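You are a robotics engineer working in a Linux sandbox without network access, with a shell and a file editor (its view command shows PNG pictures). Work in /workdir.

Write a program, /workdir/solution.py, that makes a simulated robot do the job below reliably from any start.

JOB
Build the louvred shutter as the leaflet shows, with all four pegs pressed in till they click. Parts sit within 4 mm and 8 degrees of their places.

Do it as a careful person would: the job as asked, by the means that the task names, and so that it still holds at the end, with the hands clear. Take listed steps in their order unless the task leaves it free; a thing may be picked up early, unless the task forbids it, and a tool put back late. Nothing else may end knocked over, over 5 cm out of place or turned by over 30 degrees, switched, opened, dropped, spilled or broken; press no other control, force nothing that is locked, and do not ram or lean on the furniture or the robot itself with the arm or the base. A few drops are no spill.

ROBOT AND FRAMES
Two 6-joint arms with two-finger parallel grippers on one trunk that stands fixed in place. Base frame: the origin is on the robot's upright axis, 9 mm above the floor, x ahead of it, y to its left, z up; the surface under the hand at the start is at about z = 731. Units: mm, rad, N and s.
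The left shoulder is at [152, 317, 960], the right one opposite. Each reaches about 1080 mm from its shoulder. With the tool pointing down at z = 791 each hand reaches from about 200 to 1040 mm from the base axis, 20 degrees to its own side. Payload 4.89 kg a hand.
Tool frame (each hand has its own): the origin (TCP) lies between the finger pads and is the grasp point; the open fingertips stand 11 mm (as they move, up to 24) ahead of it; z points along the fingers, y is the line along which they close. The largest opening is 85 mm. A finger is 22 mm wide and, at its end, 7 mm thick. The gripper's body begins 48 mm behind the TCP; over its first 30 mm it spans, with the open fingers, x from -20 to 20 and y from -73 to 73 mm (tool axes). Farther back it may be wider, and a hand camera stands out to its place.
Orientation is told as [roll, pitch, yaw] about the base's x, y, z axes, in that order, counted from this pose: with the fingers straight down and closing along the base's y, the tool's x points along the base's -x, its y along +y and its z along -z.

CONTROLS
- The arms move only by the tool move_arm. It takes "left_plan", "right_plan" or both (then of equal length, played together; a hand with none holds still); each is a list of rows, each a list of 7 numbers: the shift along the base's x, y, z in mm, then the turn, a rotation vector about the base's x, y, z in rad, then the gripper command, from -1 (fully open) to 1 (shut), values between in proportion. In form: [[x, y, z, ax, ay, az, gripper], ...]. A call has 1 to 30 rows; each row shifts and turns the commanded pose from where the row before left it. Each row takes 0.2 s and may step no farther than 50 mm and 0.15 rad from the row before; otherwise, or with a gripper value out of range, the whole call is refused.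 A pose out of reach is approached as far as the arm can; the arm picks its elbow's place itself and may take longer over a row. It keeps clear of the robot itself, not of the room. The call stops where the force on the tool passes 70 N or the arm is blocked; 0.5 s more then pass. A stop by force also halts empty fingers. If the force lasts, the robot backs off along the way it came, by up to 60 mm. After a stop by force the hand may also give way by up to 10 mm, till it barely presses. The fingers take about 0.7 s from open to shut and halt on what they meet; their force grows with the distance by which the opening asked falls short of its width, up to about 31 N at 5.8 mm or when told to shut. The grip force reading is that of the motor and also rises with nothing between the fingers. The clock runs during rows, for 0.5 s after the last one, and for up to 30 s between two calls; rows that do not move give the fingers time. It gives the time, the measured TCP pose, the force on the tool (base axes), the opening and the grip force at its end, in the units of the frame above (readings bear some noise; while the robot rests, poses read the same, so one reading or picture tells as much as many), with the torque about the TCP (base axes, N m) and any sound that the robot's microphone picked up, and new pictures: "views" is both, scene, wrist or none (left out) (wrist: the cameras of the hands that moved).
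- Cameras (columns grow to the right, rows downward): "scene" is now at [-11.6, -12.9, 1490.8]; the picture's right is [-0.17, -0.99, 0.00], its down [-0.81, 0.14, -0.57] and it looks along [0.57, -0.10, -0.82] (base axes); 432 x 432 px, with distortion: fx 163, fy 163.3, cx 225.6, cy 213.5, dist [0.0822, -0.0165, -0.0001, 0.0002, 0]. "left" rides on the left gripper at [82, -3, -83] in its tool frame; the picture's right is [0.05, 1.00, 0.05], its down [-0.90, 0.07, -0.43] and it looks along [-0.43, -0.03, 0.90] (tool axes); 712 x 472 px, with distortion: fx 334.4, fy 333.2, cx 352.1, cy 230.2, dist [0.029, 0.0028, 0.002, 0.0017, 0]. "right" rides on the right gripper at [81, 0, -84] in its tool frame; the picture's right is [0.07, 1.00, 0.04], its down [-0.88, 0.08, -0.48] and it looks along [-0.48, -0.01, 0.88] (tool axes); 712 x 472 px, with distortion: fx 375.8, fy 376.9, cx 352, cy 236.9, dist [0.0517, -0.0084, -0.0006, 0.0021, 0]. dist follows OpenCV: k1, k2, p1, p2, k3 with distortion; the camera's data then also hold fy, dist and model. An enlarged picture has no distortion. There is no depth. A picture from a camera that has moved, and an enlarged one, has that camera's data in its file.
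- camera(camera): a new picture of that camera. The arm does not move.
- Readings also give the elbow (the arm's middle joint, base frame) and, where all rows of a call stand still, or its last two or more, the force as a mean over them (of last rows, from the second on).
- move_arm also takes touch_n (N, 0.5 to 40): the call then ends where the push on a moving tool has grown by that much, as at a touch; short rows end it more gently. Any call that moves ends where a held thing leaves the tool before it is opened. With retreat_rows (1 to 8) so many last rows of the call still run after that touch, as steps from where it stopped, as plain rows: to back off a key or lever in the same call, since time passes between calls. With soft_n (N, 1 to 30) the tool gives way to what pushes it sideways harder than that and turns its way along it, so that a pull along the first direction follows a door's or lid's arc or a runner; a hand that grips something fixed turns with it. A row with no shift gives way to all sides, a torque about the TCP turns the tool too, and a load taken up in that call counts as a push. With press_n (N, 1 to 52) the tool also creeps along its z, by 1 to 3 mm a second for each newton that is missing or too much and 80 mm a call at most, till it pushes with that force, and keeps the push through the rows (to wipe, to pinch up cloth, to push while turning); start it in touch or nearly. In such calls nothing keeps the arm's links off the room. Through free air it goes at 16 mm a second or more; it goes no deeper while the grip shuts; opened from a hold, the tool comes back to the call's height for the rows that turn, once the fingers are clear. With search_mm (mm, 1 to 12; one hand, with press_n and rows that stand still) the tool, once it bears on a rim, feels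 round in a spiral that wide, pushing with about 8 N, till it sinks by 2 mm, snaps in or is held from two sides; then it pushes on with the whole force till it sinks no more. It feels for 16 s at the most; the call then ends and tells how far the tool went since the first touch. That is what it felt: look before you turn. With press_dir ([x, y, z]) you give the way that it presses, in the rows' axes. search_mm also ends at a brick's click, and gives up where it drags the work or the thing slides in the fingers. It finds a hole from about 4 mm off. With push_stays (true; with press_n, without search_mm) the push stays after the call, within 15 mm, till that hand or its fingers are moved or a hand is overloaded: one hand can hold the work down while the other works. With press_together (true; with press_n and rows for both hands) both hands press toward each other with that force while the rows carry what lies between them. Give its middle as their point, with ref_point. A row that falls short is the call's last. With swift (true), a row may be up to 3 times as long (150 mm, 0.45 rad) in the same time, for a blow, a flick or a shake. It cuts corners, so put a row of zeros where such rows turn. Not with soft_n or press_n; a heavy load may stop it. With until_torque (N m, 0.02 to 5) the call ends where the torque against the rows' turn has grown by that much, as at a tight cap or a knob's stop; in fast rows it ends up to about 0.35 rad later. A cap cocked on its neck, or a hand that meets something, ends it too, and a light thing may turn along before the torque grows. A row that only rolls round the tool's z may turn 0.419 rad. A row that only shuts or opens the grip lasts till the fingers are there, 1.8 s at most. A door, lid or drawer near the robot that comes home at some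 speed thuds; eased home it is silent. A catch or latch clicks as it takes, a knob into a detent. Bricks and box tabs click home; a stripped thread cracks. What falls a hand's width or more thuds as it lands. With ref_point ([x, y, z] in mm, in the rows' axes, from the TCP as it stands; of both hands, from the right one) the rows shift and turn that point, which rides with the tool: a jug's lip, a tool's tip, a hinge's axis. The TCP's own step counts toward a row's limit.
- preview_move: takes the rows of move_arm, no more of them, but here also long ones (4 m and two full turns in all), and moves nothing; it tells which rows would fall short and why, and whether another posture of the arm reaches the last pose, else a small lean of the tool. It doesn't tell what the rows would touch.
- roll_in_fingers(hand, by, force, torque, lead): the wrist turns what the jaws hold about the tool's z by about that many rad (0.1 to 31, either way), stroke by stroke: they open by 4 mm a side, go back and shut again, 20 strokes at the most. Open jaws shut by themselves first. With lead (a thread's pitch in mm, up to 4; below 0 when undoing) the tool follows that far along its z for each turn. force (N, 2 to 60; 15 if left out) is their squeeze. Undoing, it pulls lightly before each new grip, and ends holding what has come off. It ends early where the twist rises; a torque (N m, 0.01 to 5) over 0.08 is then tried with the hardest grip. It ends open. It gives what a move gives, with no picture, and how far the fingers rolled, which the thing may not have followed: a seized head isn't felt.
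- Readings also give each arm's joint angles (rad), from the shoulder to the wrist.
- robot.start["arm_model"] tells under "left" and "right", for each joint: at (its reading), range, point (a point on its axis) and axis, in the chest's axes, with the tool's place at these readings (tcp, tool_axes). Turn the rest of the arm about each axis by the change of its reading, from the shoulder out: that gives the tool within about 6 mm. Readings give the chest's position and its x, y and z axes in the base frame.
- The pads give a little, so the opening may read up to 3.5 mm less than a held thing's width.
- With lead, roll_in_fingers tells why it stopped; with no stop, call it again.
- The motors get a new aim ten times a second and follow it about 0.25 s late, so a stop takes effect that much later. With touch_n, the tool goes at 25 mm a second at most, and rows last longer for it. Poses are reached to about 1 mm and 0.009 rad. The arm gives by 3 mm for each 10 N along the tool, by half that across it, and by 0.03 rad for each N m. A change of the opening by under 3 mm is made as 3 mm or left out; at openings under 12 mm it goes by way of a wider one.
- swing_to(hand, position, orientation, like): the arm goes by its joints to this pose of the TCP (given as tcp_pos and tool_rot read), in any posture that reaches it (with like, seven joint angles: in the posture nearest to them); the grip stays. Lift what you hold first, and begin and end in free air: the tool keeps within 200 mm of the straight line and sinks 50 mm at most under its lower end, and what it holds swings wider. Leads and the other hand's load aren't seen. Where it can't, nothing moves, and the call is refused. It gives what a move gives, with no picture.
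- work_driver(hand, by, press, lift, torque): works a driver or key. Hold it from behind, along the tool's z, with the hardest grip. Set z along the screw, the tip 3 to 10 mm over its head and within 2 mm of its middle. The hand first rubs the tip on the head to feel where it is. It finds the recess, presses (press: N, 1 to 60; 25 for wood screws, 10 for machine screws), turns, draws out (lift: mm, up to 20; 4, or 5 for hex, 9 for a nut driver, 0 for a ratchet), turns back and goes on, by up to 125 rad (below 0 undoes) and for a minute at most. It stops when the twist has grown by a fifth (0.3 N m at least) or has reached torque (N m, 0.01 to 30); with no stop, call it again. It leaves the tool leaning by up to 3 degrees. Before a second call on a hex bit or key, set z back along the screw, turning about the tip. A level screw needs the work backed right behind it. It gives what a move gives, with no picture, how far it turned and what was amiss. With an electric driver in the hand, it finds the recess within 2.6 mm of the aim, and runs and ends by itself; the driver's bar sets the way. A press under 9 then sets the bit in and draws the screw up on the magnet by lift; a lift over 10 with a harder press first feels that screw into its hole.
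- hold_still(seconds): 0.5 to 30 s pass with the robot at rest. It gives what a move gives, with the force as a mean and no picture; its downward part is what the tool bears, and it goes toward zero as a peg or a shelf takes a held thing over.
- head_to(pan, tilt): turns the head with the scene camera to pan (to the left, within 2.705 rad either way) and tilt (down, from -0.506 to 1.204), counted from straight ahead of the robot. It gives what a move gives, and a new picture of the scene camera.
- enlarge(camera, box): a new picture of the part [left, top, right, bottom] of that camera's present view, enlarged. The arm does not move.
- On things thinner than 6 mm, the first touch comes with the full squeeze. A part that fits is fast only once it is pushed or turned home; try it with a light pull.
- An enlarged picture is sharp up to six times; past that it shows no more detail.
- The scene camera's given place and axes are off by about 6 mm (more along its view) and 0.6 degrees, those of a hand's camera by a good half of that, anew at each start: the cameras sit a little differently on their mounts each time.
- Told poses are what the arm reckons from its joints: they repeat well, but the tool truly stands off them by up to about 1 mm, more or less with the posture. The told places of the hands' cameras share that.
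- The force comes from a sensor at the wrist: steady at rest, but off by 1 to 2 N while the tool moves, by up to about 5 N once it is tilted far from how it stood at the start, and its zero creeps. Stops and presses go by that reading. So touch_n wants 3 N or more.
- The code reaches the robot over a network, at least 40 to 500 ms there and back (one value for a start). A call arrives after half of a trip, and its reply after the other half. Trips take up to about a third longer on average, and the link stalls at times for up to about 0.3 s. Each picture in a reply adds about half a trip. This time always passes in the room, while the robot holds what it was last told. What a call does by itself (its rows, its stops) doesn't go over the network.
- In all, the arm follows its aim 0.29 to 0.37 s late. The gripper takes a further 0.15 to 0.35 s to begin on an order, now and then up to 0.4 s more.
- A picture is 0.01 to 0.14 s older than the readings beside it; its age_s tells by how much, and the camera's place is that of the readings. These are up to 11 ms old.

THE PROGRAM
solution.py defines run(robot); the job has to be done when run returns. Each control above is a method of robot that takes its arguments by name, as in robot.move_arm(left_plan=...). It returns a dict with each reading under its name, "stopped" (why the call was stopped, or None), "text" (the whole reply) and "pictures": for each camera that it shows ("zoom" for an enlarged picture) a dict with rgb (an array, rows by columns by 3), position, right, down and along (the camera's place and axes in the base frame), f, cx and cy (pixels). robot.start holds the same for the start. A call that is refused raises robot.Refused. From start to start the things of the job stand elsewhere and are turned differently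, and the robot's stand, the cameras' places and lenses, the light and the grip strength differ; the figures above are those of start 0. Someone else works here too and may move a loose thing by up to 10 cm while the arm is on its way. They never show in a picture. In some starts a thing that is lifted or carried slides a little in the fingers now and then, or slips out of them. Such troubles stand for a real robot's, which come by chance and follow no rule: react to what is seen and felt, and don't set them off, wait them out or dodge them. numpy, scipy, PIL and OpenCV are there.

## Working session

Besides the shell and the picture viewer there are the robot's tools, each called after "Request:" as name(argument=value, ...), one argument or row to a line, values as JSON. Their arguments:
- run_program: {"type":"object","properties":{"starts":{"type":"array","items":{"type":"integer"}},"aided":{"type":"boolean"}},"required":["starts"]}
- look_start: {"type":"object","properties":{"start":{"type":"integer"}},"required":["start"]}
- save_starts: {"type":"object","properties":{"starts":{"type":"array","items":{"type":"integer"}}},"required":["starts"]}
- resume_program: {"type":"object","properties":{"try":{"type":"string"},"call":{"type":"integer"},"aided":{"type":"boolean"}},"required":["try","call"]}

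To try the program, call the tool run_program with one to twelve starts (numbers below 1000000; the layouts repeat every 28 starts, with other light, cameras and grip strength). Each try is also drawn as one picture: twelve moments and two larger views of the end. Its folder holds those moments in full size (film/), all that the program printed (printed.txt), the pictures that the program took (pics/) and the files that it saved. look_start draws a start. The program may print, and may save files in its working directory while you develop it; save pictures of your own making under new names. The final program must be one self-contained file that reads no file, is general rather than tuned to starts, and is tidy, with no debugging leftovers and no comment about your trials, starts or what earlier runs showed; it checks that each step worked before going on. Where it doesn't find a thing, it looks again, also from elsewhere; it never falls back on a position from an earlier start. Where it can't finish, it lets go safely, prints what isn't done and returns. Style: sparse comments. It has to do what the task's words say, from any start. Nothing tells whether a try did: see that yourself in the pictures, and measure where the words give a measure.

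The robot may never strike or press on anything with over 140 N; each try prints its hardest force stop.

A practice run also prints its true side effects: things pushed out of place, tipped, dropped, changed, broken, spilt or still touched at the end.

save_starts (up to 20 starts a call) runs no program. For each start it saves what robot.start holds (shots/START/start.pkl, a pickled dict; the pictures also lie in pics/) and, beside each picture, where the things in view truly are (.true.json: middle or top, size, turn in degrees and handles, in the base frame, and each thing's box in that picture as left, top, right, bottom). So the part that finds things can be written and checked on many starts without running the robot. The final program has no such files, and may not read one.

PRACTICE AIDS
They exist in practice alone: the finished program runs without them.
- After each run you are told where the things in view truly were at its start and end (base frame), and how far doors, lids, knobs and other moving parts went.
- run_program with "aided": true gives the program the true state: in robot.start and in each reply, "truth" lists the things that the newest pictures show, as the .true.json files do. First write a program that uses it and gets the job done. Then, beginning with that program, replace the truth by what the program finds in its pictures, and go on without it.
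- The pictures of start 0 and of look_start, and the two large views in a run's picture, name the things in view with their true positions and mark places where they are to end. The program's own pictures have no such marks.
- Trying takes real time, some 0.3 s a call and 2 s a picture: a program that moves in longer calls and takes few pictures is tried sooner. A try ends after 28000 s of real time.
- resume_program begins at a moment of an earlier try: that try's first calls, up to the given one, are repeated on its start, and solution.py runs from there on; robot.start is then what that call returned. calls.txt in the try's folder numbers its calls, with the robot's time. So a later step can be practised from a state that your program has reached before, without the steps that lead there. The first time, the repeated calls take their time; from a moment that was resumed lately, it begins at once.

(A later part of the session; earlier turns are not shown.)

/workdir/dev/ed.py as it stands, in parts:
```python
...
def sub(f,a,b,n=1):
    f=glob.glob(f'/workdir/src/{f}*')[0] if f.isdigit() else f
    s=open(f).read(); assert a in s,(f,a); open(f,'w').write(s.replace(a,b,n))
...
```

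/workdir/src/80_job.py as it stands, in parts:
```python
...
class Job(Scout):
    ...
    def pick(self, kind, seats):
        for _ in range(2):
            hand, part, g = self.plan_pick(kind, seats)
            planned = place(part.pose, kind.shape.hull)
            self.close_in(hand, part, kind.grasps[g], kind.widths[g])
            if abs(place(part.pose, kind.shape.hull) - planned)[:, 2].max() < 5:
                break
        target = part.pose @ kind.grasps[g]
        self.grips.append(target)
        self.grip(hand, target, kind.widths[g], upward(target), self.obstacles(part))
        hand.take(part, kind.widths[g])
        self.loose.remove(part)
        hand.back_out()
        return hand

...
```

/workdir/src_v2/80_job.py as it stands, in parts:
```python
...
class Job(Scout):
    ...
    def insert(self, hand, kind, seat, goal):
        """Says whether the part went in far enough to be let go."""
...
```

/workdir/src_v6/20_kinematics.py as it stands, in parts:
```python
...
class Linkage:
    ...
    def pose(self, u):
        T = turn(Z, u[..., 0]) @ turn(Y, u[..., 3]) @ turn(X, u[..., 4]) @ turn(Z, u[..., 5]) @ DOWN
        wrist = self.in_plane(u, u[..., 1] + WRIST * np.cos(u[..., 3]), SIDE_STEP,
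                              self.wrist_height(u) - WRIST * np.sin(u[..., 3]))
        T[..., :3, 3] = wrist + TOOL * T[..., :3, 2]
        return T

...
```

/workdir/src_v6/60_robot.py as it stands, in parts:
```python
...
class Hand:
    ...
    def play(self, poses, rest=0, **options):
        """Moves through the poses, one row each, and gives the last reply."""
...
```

```bash
cd /workdir && grep -h "PRESS" runs/027_start44[1235]/log.txt | cut -c1-200 | head -20; cat src/75_scout.py
```

```text
[369 831s r1215] play PRESS [762.9  76.7 830.2] F[-10.8   4.8  50.6] op 0.0 {'stopped': None, 'heard': 'snap'}
[410 946s r1402] play PRESS [955.4 101.3 832.1] F[-9.5  2.6 51.5] op 0.0 {'stopped': None, 'heard': 'snap'}
[440 1019s r1527] play PRESS [ 791.2 -120.2  831. ] F[-9.8 -1.  51.1] op 0.0 {'stopped': None, 'heard': 'snap'}
[469 1085s r1649] play PRESS [977.8 -95.1 833.2] F[-7.7 -3.6 51.4] op 0.0 {'stopped': None, 'heard': 'snap'}
[338 695s r1038] play PRESS [704.3  24.7 823. ] F[-12.7  -5.   51.7] op 0.0 {'stopped': None, 'heard': 'snap'}
[368 751s r1146] play PRESS [896.7   3.7 825.3] F[-11.7  -2.5  51.1] op 0.0 {'stopped': None, 'heard': 'snap'}
[397 807s r1255] play PRESS [ 683.9 -174.2  823.1] F[-11.3  -3.9  51.7] op 0.0 {'stopped': None, 'heard': 'snap'}
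[426 862s r1360] play PRESS [ 882.4 -196.3  824.4] F[-9.2 -2.4 53. ] op 0.0 {'stopped': None, 'heard': 'snap'}
[330 668s r1023] play PRESS [709.   -3.  841.4] F[-1.1  0.7  1.6] op 0.0 {'stopped': 'stopped in row 5 (right hand): the force on the tool passed its limit at 70 N (the readings are from after the sto
[363 744s r1161] play PRESS [903.6  -9.5 842.5] F[-7.6 -1.7 51.8] op 0.0 {'stopped': None, 'heard': 'snap', 'stops so far': '1, the hardest at 70 N'}
[394 812s r1293] play PRESS [ 701.7 -201.4  840.9] F[-13.7  -2.7  48.9] op 0.0 {'stopped': None, 'heard': 'snap', 'stops so far': '1, the hardest at 70 N'}
[425 884s r1420] play PRESS [ 900.  -209.4  841.9] F[-11.1  -2.3  51.4] op 0.0 {'stopped': None, 'heard': 'snap', 'stops so far': '1, the hardest at 70 N'}
[320 598s r889] play PRESS [748.8  19.7 827.2] F[-13.2  -5.4  53.3] op 0.0 {'stopped': None, 'heard': 'snap'}
[351 668s r1016] play PRESS [943.   25.1 829.8] F[-5.   3.  51.6] op 0.0 {'stopped': None, 'heard': 'snap'}
[381 733s r1141] play PRESS [ 756.  -180.8  827.3] F[-10.9  -4.   52.2] op 0.0 {'stopped': None, 'heard': 'snap'}
[410 791s r1250] play PRESS [ 948.9 -173.3  829.6] F[-11.2  -2.9  51.6] op 0.0 {'stopped': None, 'heard': 'snap'}
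# ----------------------------------------------------------- finding things

class Scout(Bench):
    def above(self, point, height):
        return np.r_[point[:2], self.table + height]

    def middle(self, height):
        return self.above((830, 830 * np.sin(self.bearing)), height)

    def over_frame(self, points):
        return (abs(place(inv(self.frame.pose), points)[..., :2]) < (160, 120)).all(-1)

    def inland(self, point):
        """How far a point lies within the area that must be table, since things stand all round it."""
        outline = cv2.convexHull(np.concatenate([box.corners() for box in self.boxes()])[:, :2].astype(np.float32))
        return cv2.pointPolygonTest(outline, point[:2].tolist(), True)

    def of_kind(self, shape):
        return [part for part in self.loose if part.shape is shape]

    def open_seats(self, kind):
        taken = [at(part.pose) for part in self.built if part.shape is kind.shape]
        return [seat for seat in kind.seats if all(length(at(seat) - spot) > 15 for spot in taken)]

    def missing(self, shape):
        return {SLAT: 8, STRIP: 2, PEG: 4}[shape] - sum(part.shape is shape for part in self.parts())

    def note(self, shape, found, least):
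        """Keeps the best of some (pose, support) pairs as loose parts."""
        best = distinct(shape, [(support, pose) for pose, support in found if support > least])
        self.loose += [Part(shape, pose) for _, pose in best[:max(self.missing(shape), 0)]]

    def spot_frame(self, views):
        hits = sweep(views, FRAME, headings(self.table, 4, 180), self.middle(45), (260, 600), 7, 1200, 60)
        guesses = [pose @ turn(Z, a) for _, pose in hits[:2] for a in (0, np.pi)]
        return best_fit(views, FRAME, guesses, (15, 15, 10, 0.01, 0.01, 0.05), 12)

    def find_frame(self):
        """Turns the head till the frame shows."""
        for swing, tilt in ((0, 0.76), (0.4, 0.7), (-0.4, 0.7), (0, 0.95), (0, 0.55)):
            self.bearing = self.robot.start["head pan, tilt"][0] + swing
            self.scene.lens = View(self.robot.head_to(pan=self.bearing, tilt=tilt)["pictures"]["scene"])
            views = self.overview()
            pose, support = self.spot_frame(views)
            if support > 0.45:
                self.frame = Part(FRAME, pose)
                for linkage in (hand.linkage for hand in self.hands):
                    linkage.outmost = max(linkage.outmost, SECTOR + linkage.side * heading(at(pose)))
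                return
        raise Setback("the frame was not found")

    def find_leaflet(self):
        behind = at(self.frame.pose) + (230, 0, 130)
        views = [self.scene.zoom(behind, 450)]
        hits = sweep(views, LEAFLET, headings(self.frame.pose[2, 3], 4, 100), behind, 250, 10, 100, 60)
        pose, support = best_fit(views, LEAFLET, [p for _, p in hits[:3]], (20, 20, 2, FIXED, 0.01, 0.06), 20, self.frame.boxes())
        if support > 0.2:
            self.fixtures[LEAFLET] = Part(LEAFLET, pose)

    def calibrate(self, hand):
        """Learns how the hand's camera truly sits, from views of the frame."""
        sightings, pose = [], flat_pose(at(self.frame.pose), heading(self.frame.pose[:3, 0]))
        for sight, roll in (((0, -0.3, -1), 1.6), ((0.2, 0, -1), 0), ((0.6, 0.3, -1), 0.3), ((0, 0.3, -1), -1.6), ((0.5, 0, -1), -2.7)):
            views = [self.peer(place(pose, RAIL_TOP * Z), 300, sight, roll, [hand]).look()]
            guesses = [p for rise in (-16, 0, 16)
                       for _, p in sweep(views, FRAME, headings(pose[2, 3] + rise, 1.5, 6, heading(pose[:3, 0])),
                                         place(pose, (44 + rise) * Z), 50, 4)[:1]]
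            found, support = best_fit(views, FRAME, guesses, (10, 10, 15, 0.01, 0.01, 0.03), 10)
            if support > 0.5:
                sightings.append((views[0], found))
        if len(sightings) < 3:
            raise Setback("the frame did not show in the hand's camera")
        pose, mount, support = adjust_mount(sightings, pose, (30, 30, 30, FIXED, FIXED, 0.05), (3, 3, 6, 0.008, 0.008, 0.008))
        if support < 0.2:
            raise Setback("the views of the frame disagree")
        self.frame.pose, self.table, hand.camera.mount = pose, pose[2, 3], mount

    def survey(self):
        self.find_frame()
        self.find_leaflet()
        for hand in self.hands:
            self.calibrate(hand)
        views = self.overview()
        seen, support = self.spot_frame(views)
        if support < 0.4 or length(at(seen) - at(self.frame.pose)) > 60:
            raise Setback("the cameras disagree about the frame")
        self.scene.mount = adjust_mount([(v, seen) for v in views], self.frame.pose, np.full(6, FIXED), (6, 6, 12, 0.012, 0.012, 0.012))[1]
        for view in views:
            view.pose = nudged(view.told, self.scene.mount)
        self.find_leaflet()
        self.spot_strips(views)

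    def fit_frame(self, views, guess, play, covered=()):
        others = self.boxes(self.frame, *self.built) + [box for hand in self.hands for box in hand.carried()] + list(covered)
        return fit(views, dressed(self.built), guess, (play, play, 1, 0.002, 0.002, play / 150), 2 * play, others)

    def view_frame(self, spot=0, distance=290, sight=-Z, hands=None):
        """Looks down on the frame, which may have been moved. Gives the views and the frame's pose in them."""
        thought, whole = self.frame.pose, not self.open_seats(SLATS)
        view = self.peer(place(thought, (spot, 0, 70)), distance, thought[:3, :3] @ sight, None, hands, whole * thought[:3, 0]).look()
        covered = [STRIP.boxes[0].moved(thought @ seat) for seat in self.open_seats(STRIPS) if whole]
        shape, (pose, support) = dressed(self.built), self.fit_frame([view], thought, 3, covered)
        if support < 0.8:
            hits = sweep([view], shape, headings(self.table, 3, 150, heading(thought[:3, 0])), self.above(at(thought), 45), 130, 5)
            guesses = [hit @ shift(x * X) for _, hit in hits[:2] for x in (0, -30, 30, -60, 60)]
            moved = [self.fit_frame([view], guess, 3, covered) for guess in guesses]
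            pose, support = ranked([view], shape, [(pose, support), *(pair for pair in moved if pair[1] > support + 0.06)])[0]
        if support < 0.45:
            raise Setback("the frame is not where it was")
        self.frame.pose = flat_pose(self.above(at(pose), 0), heading(pose[:3, 0]))
        return [view], pose

    def check_frame(self, views):
        """The frame's pose as a laden hand's views have it. They show little of it, so they only refine what is known."""
        pose, support = self.fit_frame(views, self.frame.pose, 1.5)
        if support > 0.52 and length(at(pose) - at(self.frame.pose)) < 3:
            return pose
        if not self.setbacks or 0 < support < 0.4 - 0.1 * self.setbacks:
            raise Setback("the frame does not show where it was")
        return self.frame.pose

    def find_board(self, views, shape, near, guesses=()):
        known = self.fixtures.get(shape)
        others = self.boxes(known)

        def likeliest(poses):
            return ranked(views, shape, [fit(views, shape, pose, (5, 5, 0.5, FIXED, FIXED, 0.03), 5, others) for pose in poses], others)[0]

        hits = sweep(views, shape, headings(self.table, 3), self.above(near, 20), 130, 3, 260, 8, others)
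        pose, support = likeliest([*guesses, *(pose for _, pose in hits[:6]), known.pose if known else shift(self.above(near, 0))])
        if support > 0.3 and shape is RACK:
            pose, support = likeliest(pose @ shift(np.outer(range(-45, 46, 9), X)))
        if support > 0.5:
            self.fixtures.setdefault(shape, Part(shape, pose)).pose = pose
        return support > 0.5

    def spot_strips(self, views):
        others = self.boxes(self.fixtures.get(TRAY))
        hits = distinct(STRIP, sweep(views, STRIP, headings(self.table + 24, 3, 180), self.middle(30), (300, 800), 4, 600, 25, others))
        self.note(STRIP, [fit(views, STRIP, pose, (6, 4, 3, 0.1, 0.01, 0.03), 6, others) for _, pose in hits[:6]], 0.5)
        near = [self.fixtures[TRAY]] if TRAY in self.fixtures else self.of_kind(STRIP)
        if near:
            self.find_board(views, TRAY, np.mean([at(part.pose) for part in near], 0))

    def check_tray(self, views):
        """Notes just where the tray is and where pegs stand on it, since the fingers pass close to them."""
        if TRAY in self.fixtures and self.find_board(views, TRAY, at(self.fixtures[TRAY].pose)):
            self.forget(PEG)
            centre, others = self.above(at(self.fixtures[TRAY].pose), 43), self.boxes()
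            hits = sweep(views, KNOB, [shift(self.above(0 * X, 31))], centre, 130, 1.5, 260, 10, others)
            self.note(PEG, [fit(views, KNOB, pose, (2, 2, 1, 0.01, 0.01, FIXED), 3, others) for _, pose in hits[:10]], 0.65)

    def spot_slats(self, near):
        centre = self.above(near, 35)
        views, others = [self.peer(centre + 25 * Z, 305).look()], self.boxes(self.fixtures.get(RACK))
        hits = distinct(SLAT, sweep(views, SLAT, headings(self.table + 30, 3, 180), centre, 200, 3, 80, 15, others))
        guesses = [pose for _, pose in hits if not self.over_frame(at(pose))][:12]
        if self.setbacks and guesses:
            views.append(self.peer(centre + 25 * Z, 305, self.rng.choice((-0.3, 0.3)) * guesses[0][:3, 0] - Z).look())
        lengthwise, spread = shift(np.outer((0, -9, 9, -18, 18, -27, 27), Y)), (4, 6, 0.3, 0.003, 0.03, 0.04)
        self.note(SLAT, [best_fit(views, SLAT, pose @ lengthwise, spread, 5, others, 0.7) for pose in guesses], 0.52)
        racked = [part.pose for part in self.of_kind(SLAT)]
        rows = [flat_pose(self.above(np.mean(at(np.array(racked)), 0), 0), heading(pose[:3, 0])) for pose in racked[:1]]
        self.find_board(views, RACK, centre, [row @ shift(x * X) for row in rows for x in range(-126, 127, 18)])

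    def rested(self, views, shape, pose, support, others):
        """The pose of a slat or strip made level on the nearest surface, if the views allow that."""
        normal = np.round(0.7 * pose[2, :3])
        rise = min(self.table + SURFACES + abs(normal) @ shape.boxes[0].half - pose[2, 3], key=abs)
        if length(pose[2, :3] - normal) > 0.2 or abs(rise) > 2.5 or abs(pose[2, :3] @ shape.ends[0]) > 0.04:
            return pose
        level = stepped(pose, rise * Z, np.cross(pose[:3, :3] @ normal, Z))
        level, level_support = fit(views, shape, level, sliding(shape, normal, 3, FIXED, FIXED), 4, others)
        return level if level_support > 0.75 * support else pose

    def stray(self, views, shape, near):
        """The pose of a slat or strip that lies near a place in any way, or None."""
        others = self.boxes()
        known = [box for part in self.parts() if part.shape.colour is shape.colour for box in part.boxes()]
        guesses = fill_silhouettes(views, shape, self.above(near, 0), known, others, self.rng)
        flat, on_edge = turn(shape.ends[0], (np.pi / 2, 0) if shape is SLAT else (0, np.pi / 2))
        for (height, stance), view in itertools.product(((6, flat), (26, flat), (48, flat), (20, on_edge)), views[::2]):
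            hits = sweep([view], STRIP_ON_EDGE if shape is STRIP and stance is on_edge else shape,
                         headings(self.table + height, 3, 180) @ stance, self.above(near, height), 150, 4, 300, 25, others)
            guesses += [pose for _, pose in hits[:1]]
        found = [fit(views, shape, pose, (5, 5, 5, 0.1, 0.1, 0.1), 9, others) for pose in guesses]
        for pose, support in ranked(views, shape, found, others):
            hull = place(pose, shape.hull)
            if support > 0.4 and np.mean([view.sees(hull, others) for view in views]) > 0.25 \
                    and all(box.distance(at(pose)) > 2 for part in self.of_kind(shape) for box in part.boxes()) \
                    and clearance(hull[None], np.zeros(len(hull)), self.obstacles())[0] > (-14 if shape is SLAT else -3):
                return self.rested(views, shape, pose, support, others)
        return None

    def hunt(self, shape, near):
        sights = np.array(((0.6, 0, -1), (0, 0.5, -1), (0, 0, -1), (0, -0.5, -1), (-0.65, 0, -1))) @ self.frame.pose[:3, :3].T
        views = [self.peer(self.above(near, 60), 290, sight).look() for sight in sights]
        while self.missing(shape) > 0 and (pose := self.stray(views, shape, near)) is not None:
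            self.loose.append(Part(shape, pose))

    def hunt_through(self, shape, places):
        tried = []
        for near in places:
            if self.missing(shape) > 0 and all(length((near - other)[:2]) > 90 for other in tried):
                tried.append(near)
                with contextlib.suppress(OutOfSight):
                    self.hunt(shape, near)

    def losses(self, shape):
        """Where parts that are now missed were let fall or last seen."""
        known = [at(part.pose) for part in self.parts() if part.shape is shape]
        unmatched = [at(part.pose) for part in self.doubted.get(shape, ()) if all(length(at(part.pose) - spot) > 10 for spot in known)]
        return [hand.lost_at for hand in self.hands if hand.lost_at is not None] + unmatched

    def find_slats(self):
        views = self.overview()
        if RACK in self.fixtures:
            self.spot_slats(at(self.fixtures[RACK].pose))
        for near in patches(views, teal, self.middle(35), (330, 800), self.boxes())[:2]:
            if not self.of_kind(SLAT) and not self.over_frame(near):
                self.spot_slats(near)
        blots = patches(views, teal, self.middle(20), (330, 800), self.boxes())
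        self.hunt_through(SLAT, [*self.losses(SLAT), *blots[:3], at(self.frame.pose)])

    def find_strips(self):
        views = self.overview()
        count = len(self.loose)
        self.spot_strips(views)
        self.loose, spotted = self.loose[:count], self.loose[count:]
        for strip in spotted:
            close = [self.peer(self.above(at(strip.pose), 55), 270, side * strip.pose[:3, 1] - Z).look() for side in (-0.35, 0.35)]
            ray = unit(at(strip.pose) - at(views[0].pose))
            guesses = [shift(k * ray) @ strip.pose @ turn(X, roll) for k in (0, -12, 12, 24) for roll in (0, -0.4, 0.4)]
            self.note(STRIP, [best_fit(close, STRIP, guesses, (5, 5, 5, 0.2, 0.03, 0.03), 8, self.boxes())], 0.62)
            self.check_tray(close)
        blots = patches(views, white, self.middle(20), (250, 700), self.boxes())
        self.hunt_through(STRIP, [*self.losses(STRIP), *(at(strip.pose) for strip in spotted), at(self.frame.pose), *blots[:3]])

    def could_be_peg(self, views, pose, others):
        seen = [Match(view, KNOB, pose, 1, others).sought / max(Match(view, KNOB, pose, 1).sought, 1) for view in views]
        colours = np.array([view.sample(view.project(level_grid(head(pose), 4, 1))) for view in views])
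        return np.mean(seen) > 0.45 and np.mean(colours[..., 0] > colours[..., 1]) > 0.6 \
            and place(pose, PEG.hull)[:, 2].min() > self.table - 4.5 and all(box.distance(head(pose)) > 3 for box in others)

    def confirm_peg(self, point):
        others = self.boxes()
        views = [self.peer(point, 230).zoom(point, 55)]
        pose, merit = peg_close_up(views[0], point, 25, others)
        if merit < 0.4:
            return
        ray, lying = unit(at(pose) - at(views[0].pose)), pose[2, 2] < 0.7
        aside = unit(np.cross(pose[:3, 2], Z)) if lying else X
        views.append(self.peer(head(pose), 230, ray + np.copysign(0.6, aside[0]) * aside).zoom(at(pose), 55))
        on_its_head = shift(head(pose) + head(np.eye(4))) @ DOWN
        found = [best_fit(views, PEG, shift(np.outer(range(-36, 49, 6), ray)) @ stance, (6, 6, 6, tilt, tilt, FIXED), 4, others)
                 for stance, tilt in [(pose, 0.25), (on_its_head, 0.02)][:2 - lying]]
        for pose, support in sorted(found, key=lambda f: -f[1]):
            if support > 0.5 and self.could_be_peg(views, pose, others):
                across, axis = (X, pose[2, 2] * Z) if abs(pose[2, 2]) > 0.985 else (Z, pose[:3, 2])
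                self.loose.append(Part(PEG, axes_pose(at(pose), across, axis)))
                return

    def peg_views(self, home):
        """Yields pictures in which to look for pegs, with the area of each, the likeliest first."""
        for near in *(hand.lost_at for hand in self.hands if hand.lost_at is not None), home:
            with contextlib.suppress(OutOfSight):
                yield [self.peer(self.above(near, 60), 290).look()], near, 250
        yield self.overview(), self.middle(0), (330, 800)
        spots = place(flat_pose(self.above(at(self.frame.pose), 60), self.bearing), grid((-190, 0, 190), range(-690, 700, 230), (0,)))
        for near in sorted(spots, key=lambda spot: length(spot - home)):
            with contextlib.suppress(OutOfSight):
                yield [self.peer(near, 220).look()], near, 160

    def find_pegs(self):
        home, hints, tried = at(self.fixtures.get(TRAY, self.frame).pose), [], []

        def promise(hint):
            merit, point, _ = hint
            return merit * (1 - length(point - home) / 4000) * 0.7 ** sum(length((point - spot)[:2]) < 15 for spot in self.barren)

        def follow(least, most):
            for _, point, eye in sorted((hint for hint in hints if promise(hint) > least), key=promise, reverse=True):
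                known = [box for part in self.parts() if part.shape is PEG for box in part.boxes()]
                beyond, missing = point + 50 * unit(point - eye), self.missing(PEG)
                fresh = all(length((point - other)[:2]) > 12 for other in tried) and not hidden(beyond[None], eye, known, 2)[0]
                if fresh and most and missing > 0:
                    most -= 1
                    tried.append(point)
                    with contextlib.suppress(OutOfSight):
                        self.confirm_peg(point)
                    self.barren += [point] * (self.missing(PEG) == missing)

        hints += [(1, head(part.pose), head(part.pose) + Z) for part in self.doubted.get(PEG, ())]
        for views, centre, half in self.peg_views(home):
            eye, others = at(views[0].pose), self.boxes()
            hints += [(merit, head(pose), eye) for merit, pose in peg_hints(views, self.table, centre, half, others)]
            hints += [(merit, point, eye) for view in views for merit, point in specks(view, self.above(centre, 12), half, others)]
            follow(0.2, 6)
            if self.missing(PEG) <= 0:
                return
        follow(0.05, 25)

    def forget(self, shape):
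        self.doubted[shape] = self.of_kind(shape) or self.doubted.get(shape, ())
        self.loose = [part for part in self.loose if part.shape is not shape]

    def find(self, shape):
        {SLAT: self.find_slats, STRIP: self.find_strips, PEG: self.find_pegs}[shape]()
        for hand in self.hands if self.missing(shape) <= 0 else ():
            hand.lost_at = None
```

```bash
cd /workdir && python - <<'E'
import sys; sys.path.insert(0,'dev')
from ed import *
sub('80','''        for _ in range(2):
            if not hand.clicked:
                hand.play(hand.pose[None], 14, press_n=52, press_dir=[0, 0, -1])''','''        for force in (20, 52, 52):
            if not hand.clicked:
                hand.play(hand.pose[None], 14, press_n=force, press_dir=[0, 0, -1])''')
E
cat src/10_geometry.py src/20_kinematics.py src/30_views.py
```

```text
"""Builds the louvred shutter: eight slats, two cover strips, four pegs."""
import contextlib
import itertools

import cv2
import numpy as np
from scipy import ndimage
from scipy.optimize import linear_sum_assignment
from scipy.spatial.transform import Rotation

X, Y, Z = np.eye(3)
FIXED = 1e-4


class Setback(Exception):
    """A step did not work and may be tried again."""


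class OutOfSight(Setback):
    """No hand's camera can be brought to bear on a place."""


class GiveUp(Exception):
    """The job cannot be finished."""


# ---------------------------------------------------------------- geometry

def unit(v):
    v = np.asarray(v, float)
    return v / np.maximum(np.linalg.norm(v, axis=-1, keepdims=True), 1e-9)


def shift(v):
    v = np.asarray(v, float)
    T = np.tile(np.eye(4), v.shape[:-1] + (1, 1))
    T[..., :3, 3] = v
    return T


def turn(axis, angle=1.0):
    v = np.asarray(angle, float)[..., None] * np.asarray(axis, float)
    T = np.tile(np.eye(4), v.shape[:-1] + (1, 1))
    T[..., :3, :3] = Rotation.from_rotvec(v.reshape(-1, 3)).as_matrix().reshape(v.shape + (3,))
    return T


def flat_pose(position, yaw):
    return shift(position) @ turn(Z, yaw)


def axes_pose(position, x, z):
    """A pose with the given z axis and its x axis as near to x as can be."""
    z = unit(z)
    y = unit(np.cross(z, x))
    T = shift(position)
    T[:3, :3] = np.stack([np.cross(y, z), y, z], 1)
    return T


def inv(T):
    return np.linalg.inv(T)


def place(T, points):
    points = np.asarray(points, float)
    if points.ndim == 1:
        return T[..., :3, :3] @ points + T[..., :3, 3]
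    return points @ np.swapaxes(T[..., :3, :3], -1, -2) + T[..., None, :3, 3]


def at(T):
    return T[..., :3, 3]


def heading(v):
    return np.arctan2(v[..., 1], v[..., 0])


def length(v):
    return np.linalg.norm(v, axis=-1)


def step_between(A, B):
    """Shift and rotation vector, in base axes, that lead from pose A to pose B."""
    return at(B) - at(A), Rotation.from_matrix(B[..., :3, :3] @ np.swapaxes(A[..., :3, :3], -1, -2)).as_rotvec()


def stepped(T, move, rotation):
    """T shifted, and turned about its own origin, in base axes."""
    return shift(at(T) + move) @ turn(rotation) @ shift(-at(T)) @ T


def nudged(T, d):
    return T @ shift(d[:3]) @ turn(d[3:6])


def headings(z, step, span=360, about=0.0):
    return flat_pose(z * Z, about + np.radians(np.arange(-span / 2, span / 2, step)))


def grid(*ranges):
    return np.array(list(itertools.product(*ranges)), float)


class Box:
    def __init__(self, pose, half):
        self.pose, self.half = pose, np.asarray(half, float)

    @classmethod
    def between(cls, a, b):
        a, b = np.array(a, float), np.array(b, float)
        return cls(shift((a + b) / 2), abs(b - a) / 2)

    def moved(self, T):
        return Box(T @ self.pose, self.half)

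    def local(self, points):
        return (points - at(self.pose)) @ self.pose[:3, :3]

    def corners(self):
        return place(self.pose, grid((-1, 1), (-1, 1), (-1, 1)) * self.half)

    def distance(self, points):
        d = abs(self.local(points)) - self.half
        return length(np.maximum(d, 0)) + np.minimum(d.max(-1), 0)

    def hides(self, points, eye, grow):
        a = self.local(points)
        d = self.local(eye) - a
        d[abs(d) < 1e-9] = 1e-9
        t0, t1 = (-self.half - grow - a) / d, (self.half + grow - a) / d
        return np.maximum(np.minimum(t0, t1).max(-1), 0) < np.minimum(np.maximum(t0, t1).min(-1), 1)


def hidden(points, eye, boxes, grow=-0.2):
    rays, out = unit(points - eye), np.zeros(points.shape[:-1], bool)
    for box in boxes:
        to = at(box.pose) - eye
        beyond = to @ to - (length(box.half) + 3) ** 2
        near = rays @ to > (np.sqrt(beyond) if beyond > 0 else -np.inf)
        if near.any():
            out[near] |= box.hides(points[near], eye, grow)
    return out


def clearance(points, radii, boxes):
    """Least gap between spheres (the last axis but one lists them) and boxes."""
    gap = np.full(points.shape[:-2], 60.0)
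    low, high = (points - radii[:, None]).min(-2), (points + radii[:, None]).max(-2)
    for box in boxes:
        corners = box.corners()
        near = np.maximum(low - corners.max(0), corners.min(0) - high).max(-1) < gap.clip(0)
        gap[near] = np.minimum(gap[near], (box.distance(points[near]) - radii).min(-1))
    return gap


# -------------------------------------------------------------- kinematics

DOWN = np.diag([-1.0, 1.0, -1.0, 1.0])
UPPER_ARM, FOREARM, SIDE_STEP, WRIST, TOOL = 425.4, 391.9, 134.1, 100.0, 242.3
STRETCH = UPPER_ARM + FOREARM - 8
ROLL_LIMIT = 3.0
STEEPEST = 1.38  # keeps the elbows ahead of the trunk
SECTOR = 0.7  # keeps the arms near the work and off whatever stands beside the robot
WIDEST = 85.2
CAMERA_BODY = Box.between((40, -36, -135), (104, 36, -72))


def fingertip(opening):
    """How far the fingertips stand ahead of the TCP."""
    return np.interp(opening, (0, 21, 43, 64, 85), (24.2, 24.3, 22.3, 18.0, 11.0))


def hand_spheres(opening):
    w, t = opening / 2, fingertip(opening)
    rows = [(x, w + y, t - z, 1) for x in (-10, -5, 0, 5, 10) for y in (1, 6.5) for z in (1, 6, 12, 22, 36)
            if z == 1 or abs(x) != 5]
    rows += [(x, w + y, t - z, 4) for x in (-4, 4) for y, z in ((9.5, 21), (10.5, 30), (14, 39))]
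    rows += [(x, w + 25.5, t - 51, 7) for x in (-9, 0, 9)]
    knuckle = np.interp(opening, (0, 85), (55, 63)), np.interp(opening, (0, 85), (-63, -87))
    rows += [(x, *knuckle, 9) for x in (-11, 11)]
    rows += [(x, (knuckle[0] + w + 25.5) / 2, (knuckle[1] + t - 51) / 2, 8) for x in (-11, 11)]
    rows += [(x, y, z, 8) for x in (-13, 13) for y, z in ((w + 8, t - 46), (14, -54))]
    rows += [(x, -y, z, r) for x, y, z, r in rows]
    rows += [(0, 0, -100, 40), (0, 0, -135, 43), (0, 0, -175, 45)]
    rows += [(84, -14, -92, 22), (84, 14, -92, 22), (58, 0, -118, 22)]
    rows = np.array(rows, float)
    return rows[:, :3], rows[:, 3]


def hand_boxes(opening):
    """The gripper's outline, for telling what it hides."""
    w, t = opening / 2, fingertip(opening)
    boxes = [Box.between((-20, -66, -95), (20, 66, -62)), Box.between((-38, -42, -300), (38, 42, -78))]
    for s in (-1, 1):
        boxes += [Box.between((-11, s * w, t - 38), (11, s * (w + 7.5), t)),
                  Box.between((-8, s * (w + 6), t - 40), (8, s * (w + 16), t - 14)),
                  Box.between((-19, s * (w + 1), -60), (19, s * (w + 33), t - 37)),
                  Box.between((-19, s * 14, -70), (19, s * min(w + 52, 74), t - 54))]
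    return boxes


class Linkage:
    """One arm's geometry.

    A posture is (pan, wrist distance, TCP height, pitch, lean, roll).
    """

    def __init__(self, side, shoulder):
        self.side, self.shoulder = side, np.asarray(shoulder, float)
        self.outmost = 0.45

    def posture(self, T):
        wrist = at(T) - TOOL * T[..., :3, 2] - self.shoulder
        out = np.sqrt(np.maximum(length(wrist[..., :2]) ** 2 - SIDE_STEP ** 2, 1))
        pan = heading(wrist) + self.side * np.arctan2(SIDE_STEP, out)
        M = turn(Z, -pan) @ T @ DOWN
        pitch = np.arctan2(M[..., 0, 2], M[..., 2, 2])
        lean = np.arcsin(np.clip(-M[..., 1, 2], -1, 1))
        roll = np.arctan2(M[..., 1, 0], M[..., 1, 1])
        return np.stack([pan, out - WRIST * np.cos(pitch), T[..., 2, 3], pitch, lean, roll], -1)

    def wrist_height(self, u):
        pitch, lean = u[..., 3], u[..., 4]
        return u[..., 2] + TOOL * np.cos(pitch) * np.cos(lean) + WRIST * np.sin(pitch) - self.shoulder[2]

    def raised(self, u):
        """The upper arm's angle above the horizontal."""
        out, up = u[..., 1], self.wrist_height(u)
        d = np.clip(np.hypot(out, up), 50, UPPER_ARM + FOREARM - 0.1)
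        return np.arctan2(up, out) + np.arccos((d * d + UPPER_ARM ** 2 - FOREARM ** 2) / (2 * d * UPPER_ARM))

    def in_plane(self, u, out, inward, up):
        c, s = np.cos(u[..., 0]), np.sin(u[..., 0])
        return self.shoulder + np.stack([out * c + self.side * inward * s, out * s - self.side * inward * c, up], -1)

    def pose(self, u):
        T = turn(Z, u[..., 0]) @ turn(Y, u[..., 3]) @ turn(X, u[..., 4]) @ turn(Z, u[..., 5]) @ DOWN
        wrist = self.in_plane(u, u[..., 1] + WRIST * np.cos(u[..., 3]), SIDE_STEP,
                              self.wrist_height(u) - WRIST * np.sin(u[..., 3]))
        T[..., :3, 3] = wrist + TOOL * T[..., :3, 2]
        return T

    def spare_reach(self, T, steepest=STEEPEST, slack=0.0):
        """Reach left over in mm; below zero where the arm cannot take the pose."""
        u = self.posture(T)
        spare = STRETCH - np.hypot(u[..., 1], self.wrist_height(u))
        easy = (abs(u[..., 3:]) - slack < (1.45, 1.2, ROLL_LIMIT)).all(-1) & (self.raised(u) < steepest)
        return np.where(easy & (self.side * u[..., 0] - slack < self.outmost), spare, -100.0)

    def route(self, postures):
        u = np.concatenate([np.linspace(a, b, int((abs(b - a) / (0.03, 20, 20, 0.06, 0.06, 0.1)).max()) + 2)
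                            for a, b in zip(postures, postures[1:])])
        farthest = np.sqrt(np.maximum((STRETCH + 4) ** 2 - self.wrist_height(u) ** 2, 1))
        u[1:-1, 1] = np.minimum(u[:, 1], farthest)[1:-1]
        return self.pose(u)

    def spheres(self, T):
        u = self.posture(T)
        out, up = u[..., 1], self.wrist_height(u)
        elbow_out, elbow_up = UPPER_ARM * np.cos(self.raised(u)), UPPER_ARM * np.sin(self.raised(u))
        balls = [(at(T) - back * T[..., :3, 2], 54) for back in (215, 262)]
        balls += [(self.in_plane(u, out + k * np.cos(u[..., 3]), SIDE_STEP, up - k * np.sin(u[..., 3])), 54) for k in (-20, 40)]
        balls += [(self.in_plane(u, out, inward, up), 54) for inward in (70, -10)]
        for k in np.linspace(0, 0.85, 6):
            balls += [(self.in_plane(u, elbow_out + k * (out - elbow_out), 7, elbow_up + k * (up - elbow_up)), 70 - 25 * k),
                      (self.in_plane(u, (1 - k) * elbow_out, 138, (1 - k) * elbow_up), 75)]
        return np.stack([b[0] for b in balls], -2), np.array([b[1] for b in balls], float)


def paced(poses, pace):
    """Poses for evenly timed rows along a path, slower at both ends."""
    move, rotation = step_between(poses[:-1], poses[1:])
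    run = np.r_[0, np.cumsum(np.maximum(length(move) / pace, length(rotation) * 330 / pace) + 1e-6)]
    count = int(run[-1]) + 3
    speed = np.minimum(np.minimum(np.arange(count), np.arange(count)[::-1]) + 1, 3)
    marks = np.interp(np.cumsum(speed) / speed.sum() * run[-1], run, np.arange(len(run)))
    k = np.minimum(marks.astype(int), len(move) - 1)
    share = (marks - k)[:, None]
    return stepped(poses[k], share * move[k], share * rotation[k])


# ---------------------------------------------------------------- pictures

class View:
    """A picture with its camera's data."""

    def __init__(self, picture):
        self.image = np.asarray(picture["rgb"], np.float32)
        u, _, v = np.linalg.svd(np.stack([picture[k] for k in ("right", "down", "along")], 1))
        self.told = shift(picture["position"])
        self.told[:3, :3] = u @ v
        self.pose = self.told
        self.focal = np.array([picture["f"], picture.get("fy", picture["f"])], float)
        self.centre = np.array([picture["cx"], picture["cy"]], float)
        self.dist = np.array(picture.get("dist", np.zeros(5)), float)
        self.size = np.array(self.image.shape[1::-1])
        self.blinds = []

    def bend(self, xy):
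        k1, k2, p1, p2 = self.dist[:4]
        x, y = xy[..., 0], xy[..., 1]
        r = np.minimum(x * x + y * y, 3.0)
        gain = 1 + k1 * r + k2 * r * r
        return np.stack([x * gain + 2 * p1 * x * y + p2 * (r + 2 * x * x),
                         y * gain + p1 * (r + 2 * y * y) + 2 * p2 * x * y], -1)

    def depth(self, points):
        return (points - at(self.pose)) @ self.pose[:3, 2]

    def project(self, points, pose=None):
        pose = self.pose if pose is None else pose
        q = (points - at(pose)) @ pose[:3, :3]
        xy = q[..., :2] / np.maximum(q[..., 2:], 1)
        return (self.bend(np.clip(xy, -5, 5)) if self.dist.any() else xy) * self.focal + self.centre

    def ray(self, pixels):
        bent = (np.asarray(pixels, float) - self.centre) / self.focal
        xy = bent
        for _ in range(6):
            xy = xy + bent - self.bend(xy)
        return unit(np.concatenate([xy, np.ones_like(xy[..., :1])], -1) @ self.pose[:3, :3].T)

    def on_level(self, pixels, z):
        d = self.ray(pixels)
        return at(self.pose) + d * ((z - self.pose[2, 3]) / np.minimum(d[..., 2], -1e-3))[..., None]

    def pixel_mm(self, point):
        return max(self.depth(point), 20) / self.focal[0]

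    def inside(self, pixels, margin=2):
        return ((pixels >= margin) & (pixels <= self.size - 1 - margin)).all(-1)

    def sees(self, points, others=()):
        seen = self.inside(self.project(points)) & (self.depth(points) > 20)
        seen[seen] = ~hidden(points[seen], at(self.pose), self.blinds, 1.5) & ~hidden(points[seen], at(self.pose), others)
        return seen

    def sample(self, pixels, image=None):
        image = self.image if image is None else image
        flat = np.asarray(pixels, np.float32).reshape(-1, 2)
        padded = np.concatenate([flat, np.zeros((1024 - len(flat) % 1024, 2), np.float32)]).reshape(-1, 1024, 2)
        values = cv2.remap(image, padded, None, cv2.INTER_LINEAR, borderMode=cv2.BORDER_REPLICATE)
        return values.reshape((-1,) + image.shape[2:])[:len(flat)].reshape(np.shape(pixels)[:-1] + image.shape[2:])
```

```bash
cd /workdir && cat src/40_shapes.py src/55_grasps.py
```

```text
# ------------------------------------------------------------------ shapes

def ramp(v, low, high):
    return np.clip((v - low) / (high - low), 0, 1)


def white(rgb):
    top = rgb.max(-1) + 1
    return ramp(rgb.min(-1) / top, 0.52, 0.74) * 1.25 * np.log(np.maximum(top / 50, 1))


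def teal(rgb):
    cool = rgb[..., 1:].min(-1)
    return ramp((cool - rgb[..., 0]) / (rgb.max(-1) + 12), 0.13, 0.3)


def reddish(rgb):
    r, g, b = np.moveaxis(rgb, -1, 0) + 10
    return 4 * np.log(np.maximum(r / g / 1.25, 1)) * ramp((g - b + 6) / (abs(r - b) + 6), -0.02, 0.06)


def rim(corners, spacing, up=Z):
    """Edge samples (point, tangent, outward) round a face whose corners run anticlockwise."""
    rows = []
    for a, b in zip(np.array(corners, float), np.roll(corners, -1, 0)):
        count = max(round(length(b - a) / spacing), 4 if length(b - a) > 1.9 else 1)
        rows += [(a + (b - a) * (k + 0.5) / count, unit(b - a), np.cross(unit(b - a), up)) for k in range(count)]
    return np.array(rows)


def hole_rim(centre, side=1):
    return rim(centre + 4.3 * turn(Z, -side * np.arange(16) * np.pi / 8)[:, :3, 0], 2, side * Z)


def face_rim(box, up, spacing):
    a = np.roll(abs(up), 1)
    b = np.cross(up, a)
    corners = np.array([up + a + b, up - a + b, up - a - b, up + a - b]) * box.half
    return rim(place(box.pose, corners), spacing, box.pose[:3, :3] @ up)


class Solid:
    """Boxes that are known in pictures by the rims of some of their faces."""

    ends = ()

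    def __init__(self, boxes, colour, rims):
        self.boxes, self.colour, self.edges = boxes, colour, np.concatenate(rims)
        self.hull = self.edges[::4, 0]

    def outline(self, eye):
        p, along, out = np.swapaxes(self.edges, 0, 1)
        return self.edges[((unit(eye - p) * np.cross(out, along)).sum(-1) > 0.25) & ~hidden(p, eye, self.boxes)]


class Slab(Solid):
    """A box with rounded edges that is known by its silhouette."""

    def __init__(self, box, colour, rounding, spacing):
        core, self.rounding = Box(box.pose, box.half - rounding), rounding
        super().__init__([box], colour, [face_rim(core, s * up, spacing) for up in (X, Y, Z) for s in (-1, 1)])

    def outline(self, eye):
        p, along, out = np.swapaxes(self.edges, 0, 1)
        away = unit(np.cross(along, eye - p))
        last_seen = (((eye - p) * np.cross(out, along)).sum(-1) > 0) & (((eye - p) * out).sum(-1) <= 0)
        return np.stack([p + self.rounding * away, along, away], 1)[last_seen]


class Turned:
    """A round shape about z, made of convex pieces given as (height, radius) lists."""

    ends = ()

    def __init__(self, pieces, spacing):
        spokes = turn(Z, np.arange(40) * np.pi / 20)[:, :3, 0]
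        self.clouds = [np.concatenate([z * Z + r * spokes for z, r in piece]) for piece in pieces]
        self.boxes = [Box.between(c.min(0), c.max(0)) for c in self.clouds]
        self.hull = np.concatenate(self.clouds)[::10]
        self.colour, self.spacing = reddish, spacing

    def outline(self, eye):
        axes = axes_pose(eye, (0.3, 0.5, 0.8), -eye)[:3, :3]

        def flat(points):
            q = (points - eye) @ axes
            return (q[:, :2] / q[:, 2:] * length(eye)).astype(np.float32)

        rings = [c[cv2.convexHull(flat(c), returnPoints=False)[:, 0]] for c in self.clouds]
        rows = []
        for ring in rings:
            closed = np.concatenate([ring, ring[:1]])
            run = np.r_[0, np.cumsum(length(np.diff(flat(closed), axis=0)))]
            marks = np.arange(0, run[-1], self.spacing)
            k = np.searchsorted(run, marks, "right") - 1
            along = closed[k + 1] - closed[k]
            p = closed[k] + along * ((marks - run[k]) / (run[k + 1] - run[k]))[:, None]
            out = unit(np.cross(unit(along), eye - p))
            out *= np.sign((out * (p - ring.mean(0))).sum(-1, keepdims=True))
            clear = np.ones(len(p), bool)
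            for other in map(flat, rings):
                side, to = np.roll(other, -1, 0) - other, flat(p + 0.5 * out)[:, None] - other
                left = side[:, 0] * to[..., 1] > side[:, 1] * to[..., 0]
                clear &= left.any(1) & ~left.all(1)
            rows.append(np.stack([p, np.cross(out, unit(eye - p)), out], 1)[clear])
        return np.concatenate(rows)


def both_sides(low, high, mirror):
    return [Box.between(low, high), Box.between(np.multiply(low, mirror), np.multiply(high, mirror))]


def frame_shape():
    boxes = (both_sides((136, -120, 0), (160, 120, 46), (-1, 1, 1))
             + both_sides((-136, 76, 0), (136, 116.5, RAIL_TOP), (1, -1, 1))
             + both_sides((-136, 116.5, 0), (136, 120, 46), (1, -1, 1)))
    teeth = [(seat[0, 3] + x, y, RAIL_TOP) for seat in SLAT_SEATS for x, y in ((6.7, 76), (6.7, 89), (19.3, 89), (19.3, 76))]
    side = np.array([(-136, 76, RAIL_TOP), *teeth, (136, 76, RAIL_TOP)])
    window = rim([*side, *side[::-1] * (1, -1, 1)], 6)
    window[abs(window[:, 0, 0]) > 135.9, 0, 2] = 46
    outer = face_rim(Box.between((-160, -120, 0), (160, 120, 46)), Z, 6)
    return Solid(boxes, white, [window, outer, *map(hole_rim, HOLES)])


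def strip_shapes():
    """A strip that lies flat, one on edge, and one on the frame, where it is white on white but for its holes."""
    box = Box(np.eye(4), (135, 20, 6))
    holes = [hole_rim(np.array((x, 0, 6 * s)), s) for x in (-100, 100) for s in (-1, 1)]
    faces = [face_rim(box, up, 5) for up in (Z, -Z, Y, -Y)]
    return (Solid([box], white, rims) for rims in (faces[:2] + holes, faces + holes, holes[1::2]))


def board_shape(boxes, holes=()):
    return Solid(boxes, None, [*(face_rim(box, Z, 6) for box in boxes), *map(hole_rim, holes)])


SLOT_LEAN = np.radians(35)
RAIL_TOP = 42
HOLES = grid((-100, 100), (-96, 96), (RAIL_TOP,))
SLAT_SEATS = [shift((30 * k - 105, 0, 23.3)) @ turn(Y, SLOT_LEAN) for k in range(8)]
STRIP_SEATS = [shift((0, y, 48)) for y in (-96, 96)]

FRAME = frame_shape()
STRIP, STRIP_ON_EDGE, LAID_STRIP = strip_shapes()
SLAT = Slab(Box(np.eye(4), (3, 88, 20)), teal, 1.6, 4)
STRIP.ends, STRIP_ON_EDGE.ends, SLAT.ends = (X, -X), (X, -X), (Y, -Y)
PEG_STEM, PEG_HEAD = ((-19, 2), (-15, 3.85), (5, 3.85)), ((5, 8), (16.5, 8), (19, 6))
PEG, KNOB = Turned([PEG_STEM, PEG_HEAD], 1.5), Turned([PEG_HEAD], 1.5)
LEAFLET = Slab(Box(shift(4 * Z) @ turn(Y, 0.48) @ shift(148.5 * Z), (0.9, 210, 148.5)), white, 0, 12)
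RACK = board_shape([Box.between((-139, -105, 0), (139, 105, 10)), *both_sides((-139, 62, 10), (139, 74, 24), (1, -1, 1))])
TRAY = board_shape([Box.between((-100, -145, 0), (100, 145, 10)), Box.between((40, -110, 10), (70, 110, 36)),
                    *both_sides((-85, 53, 10), (15, 63, 18), (1, -1, 1))], grid((55,), (-90, -30, 30, 90), (36,)))
SURFACES = np.array((0, 10, 18, 24, 50))


class Part:
    def __init__(self, shape, pose):
        self.shape, self.pose = shape, pose

    def boxes(self):
        return [box.moved(self.pose) for box in self.shape.boxes]


def head(peg):
    return place(peg, 11 * Z)


def dressed(built):
    """The frame's shape with the parts that are in it."""
    strips = [np.concatenate([place(part.pose, LAID_STRIP.edges[:, :1]), LAID_STRIP.edges[:, 1:] @ part.pose[:3, :3].T], 1)
              for part in built if part.shape is STRIP]
    return Solid(FRAME.boxes + [box for part in built for box in part.boxes()], white, [FRAME.edges, *strips])


# ------------------------------------------------------------------- grasps

def pinches(face, width, tilts, offsets, depths, sides=(1,), rolls=(0,), cost=0, by_corner=False):
    """Tool poses, costs and widths for gripping, across its x, a face that looks along its z.

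    The offsets place the fingers' middle line on the face, or else their lowest corner.
    """
    tilt, offset, depth, side, roll = grid(np.radians(tilts), offsets, depths, sides, np.radians(rolls)).T
    sunk = (depth - 11 * abs(np.sin(tilt))) / np.cos(tilt)
    aim = offset - by_corner * (sunk * np.sin(tilt) - 11 * np.sign(tilt) * np.cos(tilt))
    attitudes = turn(Y, roll) @ turn(X, tilt) @ turn(Z, side * np.pi / 2) @ DOWN
    costs = cost + (offset / 45) ** 2 + 2.5 * (1 - depth / depths[0]) + 50 * abs(roll)
    return face @ shift(np.outer(aim, Y)) @ attitudes @ shift(np.outer(sunk - fingertip(width), Z)), costs, np.full(len(costs), width)


def peg_pinches(face, width, *args, **options):
    """Of some pinches, those whose pads cover enough of a peg's head or of its stem alone, the scantier at a higher cost."""
    poses, costs, widths = pinches(face, width, *args, **options)

    def under_pads(points, margin):
        x, _, z = np.moveaxis(place(inv(poses), points), -1, 0)
        return (np.minimum(11 - abs(x), fingertip(width) - z) > margin).sum(1)

    covered = under_pads(np.outer(np.arange(5, 16.5, 0.5) if width == 16 else np.arange(-15, 5, 0.5), Z), 1) / 2
    good = (covered > 2) & ((width == 16) | (under_pads(grid(range(-7, 8), (0,), (5,)), -1.5) == 0))
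    return poses[good], (costs + np.maximum(6.5 - covered, 0))[good], widths[good]


def upward(poses):
    """The steepest way that runs along the pads."""
    closing = poses[..., :3, 1]
    return 60 * unit(Z - closing[..., 2:] * closing)


class Kind:
    """How a kind of part is gripped and brought home.

    It goes in with a grip as wide as the first grasps; the others only serve to hand it over. Shorts are the
    distances from its seat at which it may be let go, and marks are points by which its place in the hand shows.
    """

    def __init__(self, name, shape, seats, flips, grasps, shorts, hover, marks):
        self.name, self.shape, self.seats, self.flips = name, shape, seats, flips
        self.grasps, self.costs, self.widths = map(np.concatenate, zip(*grasps))
        self.width = self.widths[0]
        self.shorts, self.hover, self.marks = np.array(shorts), hover, np.array(marks)

    def offsets(self, seat, pose):
        return place(inv(seat) @ pose, self.marks) - self.marks

    def way_out(self, seat, goals):
        return np.maximum(self.hover - goals[..., 2, 3:], 30) * seat[:3, 2]


PEG_LENGTH = 38
HALF_TURNS = turn(np.array((0 * Z, X, Y, Z)), np.pi)
SLATS = Kind("slat", SLAT, SLAT_SEATS, HALF_TURNS,
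             [pinches(shift(20 * Z), 6, range(-70, 71, 10), (-70, -45, -20, 0, 20, 45, 70), (22, 12)),
              pinches(axes_pose(3 * X, Z, X), 40, (0,), (-78, -60, -40, -20, 20, 40, 60, 78), (10, 7.5, 5.4)),
              pinches(axes_pose(3 * X, Z, X), 40, (-40, -20, 20, 40), (-78, -50, -20, 20, 50, 78), (14, 10))],
             shorts=(1.5, 10, 18, 26, 31), hover=55, marks=((0, -88, 20), (0, 88, 20)))
STRIPS = Kind("strip", STRIP, STRIP_SEATS, HALF_TURNS,
              [pinches(axes_pose(6 * Z, Y, Z), 40, range(-40, 41, 10), range(-60, 61, 15), (7, 4.5)),
               pinches(axes_pose(6 * Z, Y, Z), 40, (-20, 0, 20), (-50, -25, 0, 25, 50), (12, 9.5), rolls=(-14, -8, 8, 14), cost=15),
               pinches(axes_pose(6 * Z, Y, Z), 40, (-20, 0, 20), (-100, -80, 80, 100), (10,), cost=32),
               pinches(axes_pose(20 * Y, Z, Y), 12, (-40, -20, 0, 20, 40), (-100, -70, -45, -20, 20, 45, 70, 100), (22, 13))],
              shorts=(1, 2, 3), hover=14, marks=((-100, 0, 6), (100, 0, 6)))
PEGS = Kind("peg", PEG, shift(HOLES + 7 * Z), headings(0, 15),
            [peg_pinches(axes_pose(21 * Z, Y, Z), 16, range(-50, 51, 10), (0,), (14, 12)),
             peg_pinches(axes_pose((8, 0, 11.5), -Y, X), 16, range(25, 70, 5), (0,), (14.5, 12.5), (-1, 1)),
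             peg_pinches(axes_pose((8, 0, 15.5), -Y, X), 16, range(25, 70, 10), (0,), (14.5,), (-1, 1), cost=4),
             peg_pinches(axes_pose(12 * Z, -Y, X), 16, range(-45, 61, 15), (-2.5, 2), (5, 3), (-1, 1), (0, 7.5), cost=6, by_corner=True),
             peg_pinches(axes_pose(-19 * Z, Y, -Z), 8, range(-40, 41, 20), (0,), (14, 11)),
             peg_pinches(axes_pose(-12 * Z, -Y, X), 8, range(-60, 16, 15), (0, 5), (4.5, 3), (-1, 1), (0, 7.5), cost=4, by_corner=True),
             peg_pinches(axes_pose((4, 0, -12), -Y, X), 8, range(-48, 25, 8), (0,), (10.5, 8.5), (-1, 1)),
             pinches(axes_pose(8 * X, Z, X), PEG_LENGTH, (0,), (-6, -3, 0, 3, 6), (14.5, 12, 10), cost=12)],
            shorts=(6, 12, 15), hover=31, marks=((0, 0, -19), (0, 0, 19)))
KINDS = SLATS, STRIPS, PEGS
PRESS_TILTS = np.radians(np.arange(-50, 51, 10))
PRESSES = turn(Y, PRESS_TILTS) @ DOWN @ shift(np.outer(10.5 * np.sign(PRESS_TILTS), X) - fingertip(0) * Z)
SLIDES = np.array([shift((x, 0, 15 + z)) @ turn(Y, a) @ shift(-15 * Z) for x, z, a in grid((-8, 0, 8), (0, 7), (-0.3, -0.15, 0, 0.15, 0.3))])
PROBES = 1.6 * np.sqrt(np.arange(14))[:, None] * turn(Z, 2.4 * np.arange(14))[:, :3, 0]
DRAGS = np.concatenate([far * headings(0, 45)[:, :3, 0] for far in (12, 25, 45, 75, 110)])
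HANDOVER = 25
ON_RAIL = 2, 2, 1, 0.01, 0.01, 0.02
HANDLES = {FRAME: [pinches(shift((x, 0, 46)), 24, (-30, 0, 30), (-40, 0, 40), (14,), (-1, 1)) for x in (-148, 148)],
           RACK: [pinches(axes_pose((0, y, 24), Y, Z), 12, (-30, 0, 30), range(-108, 109, 36), (11,), (-1, 1)) for y in (-68, 68)],
           TRAY: [pinches(shift((55, 0, 36)), 30, (-30, 0, 30), (-60, 0, 60), (14,), (-1, 1))]}
```

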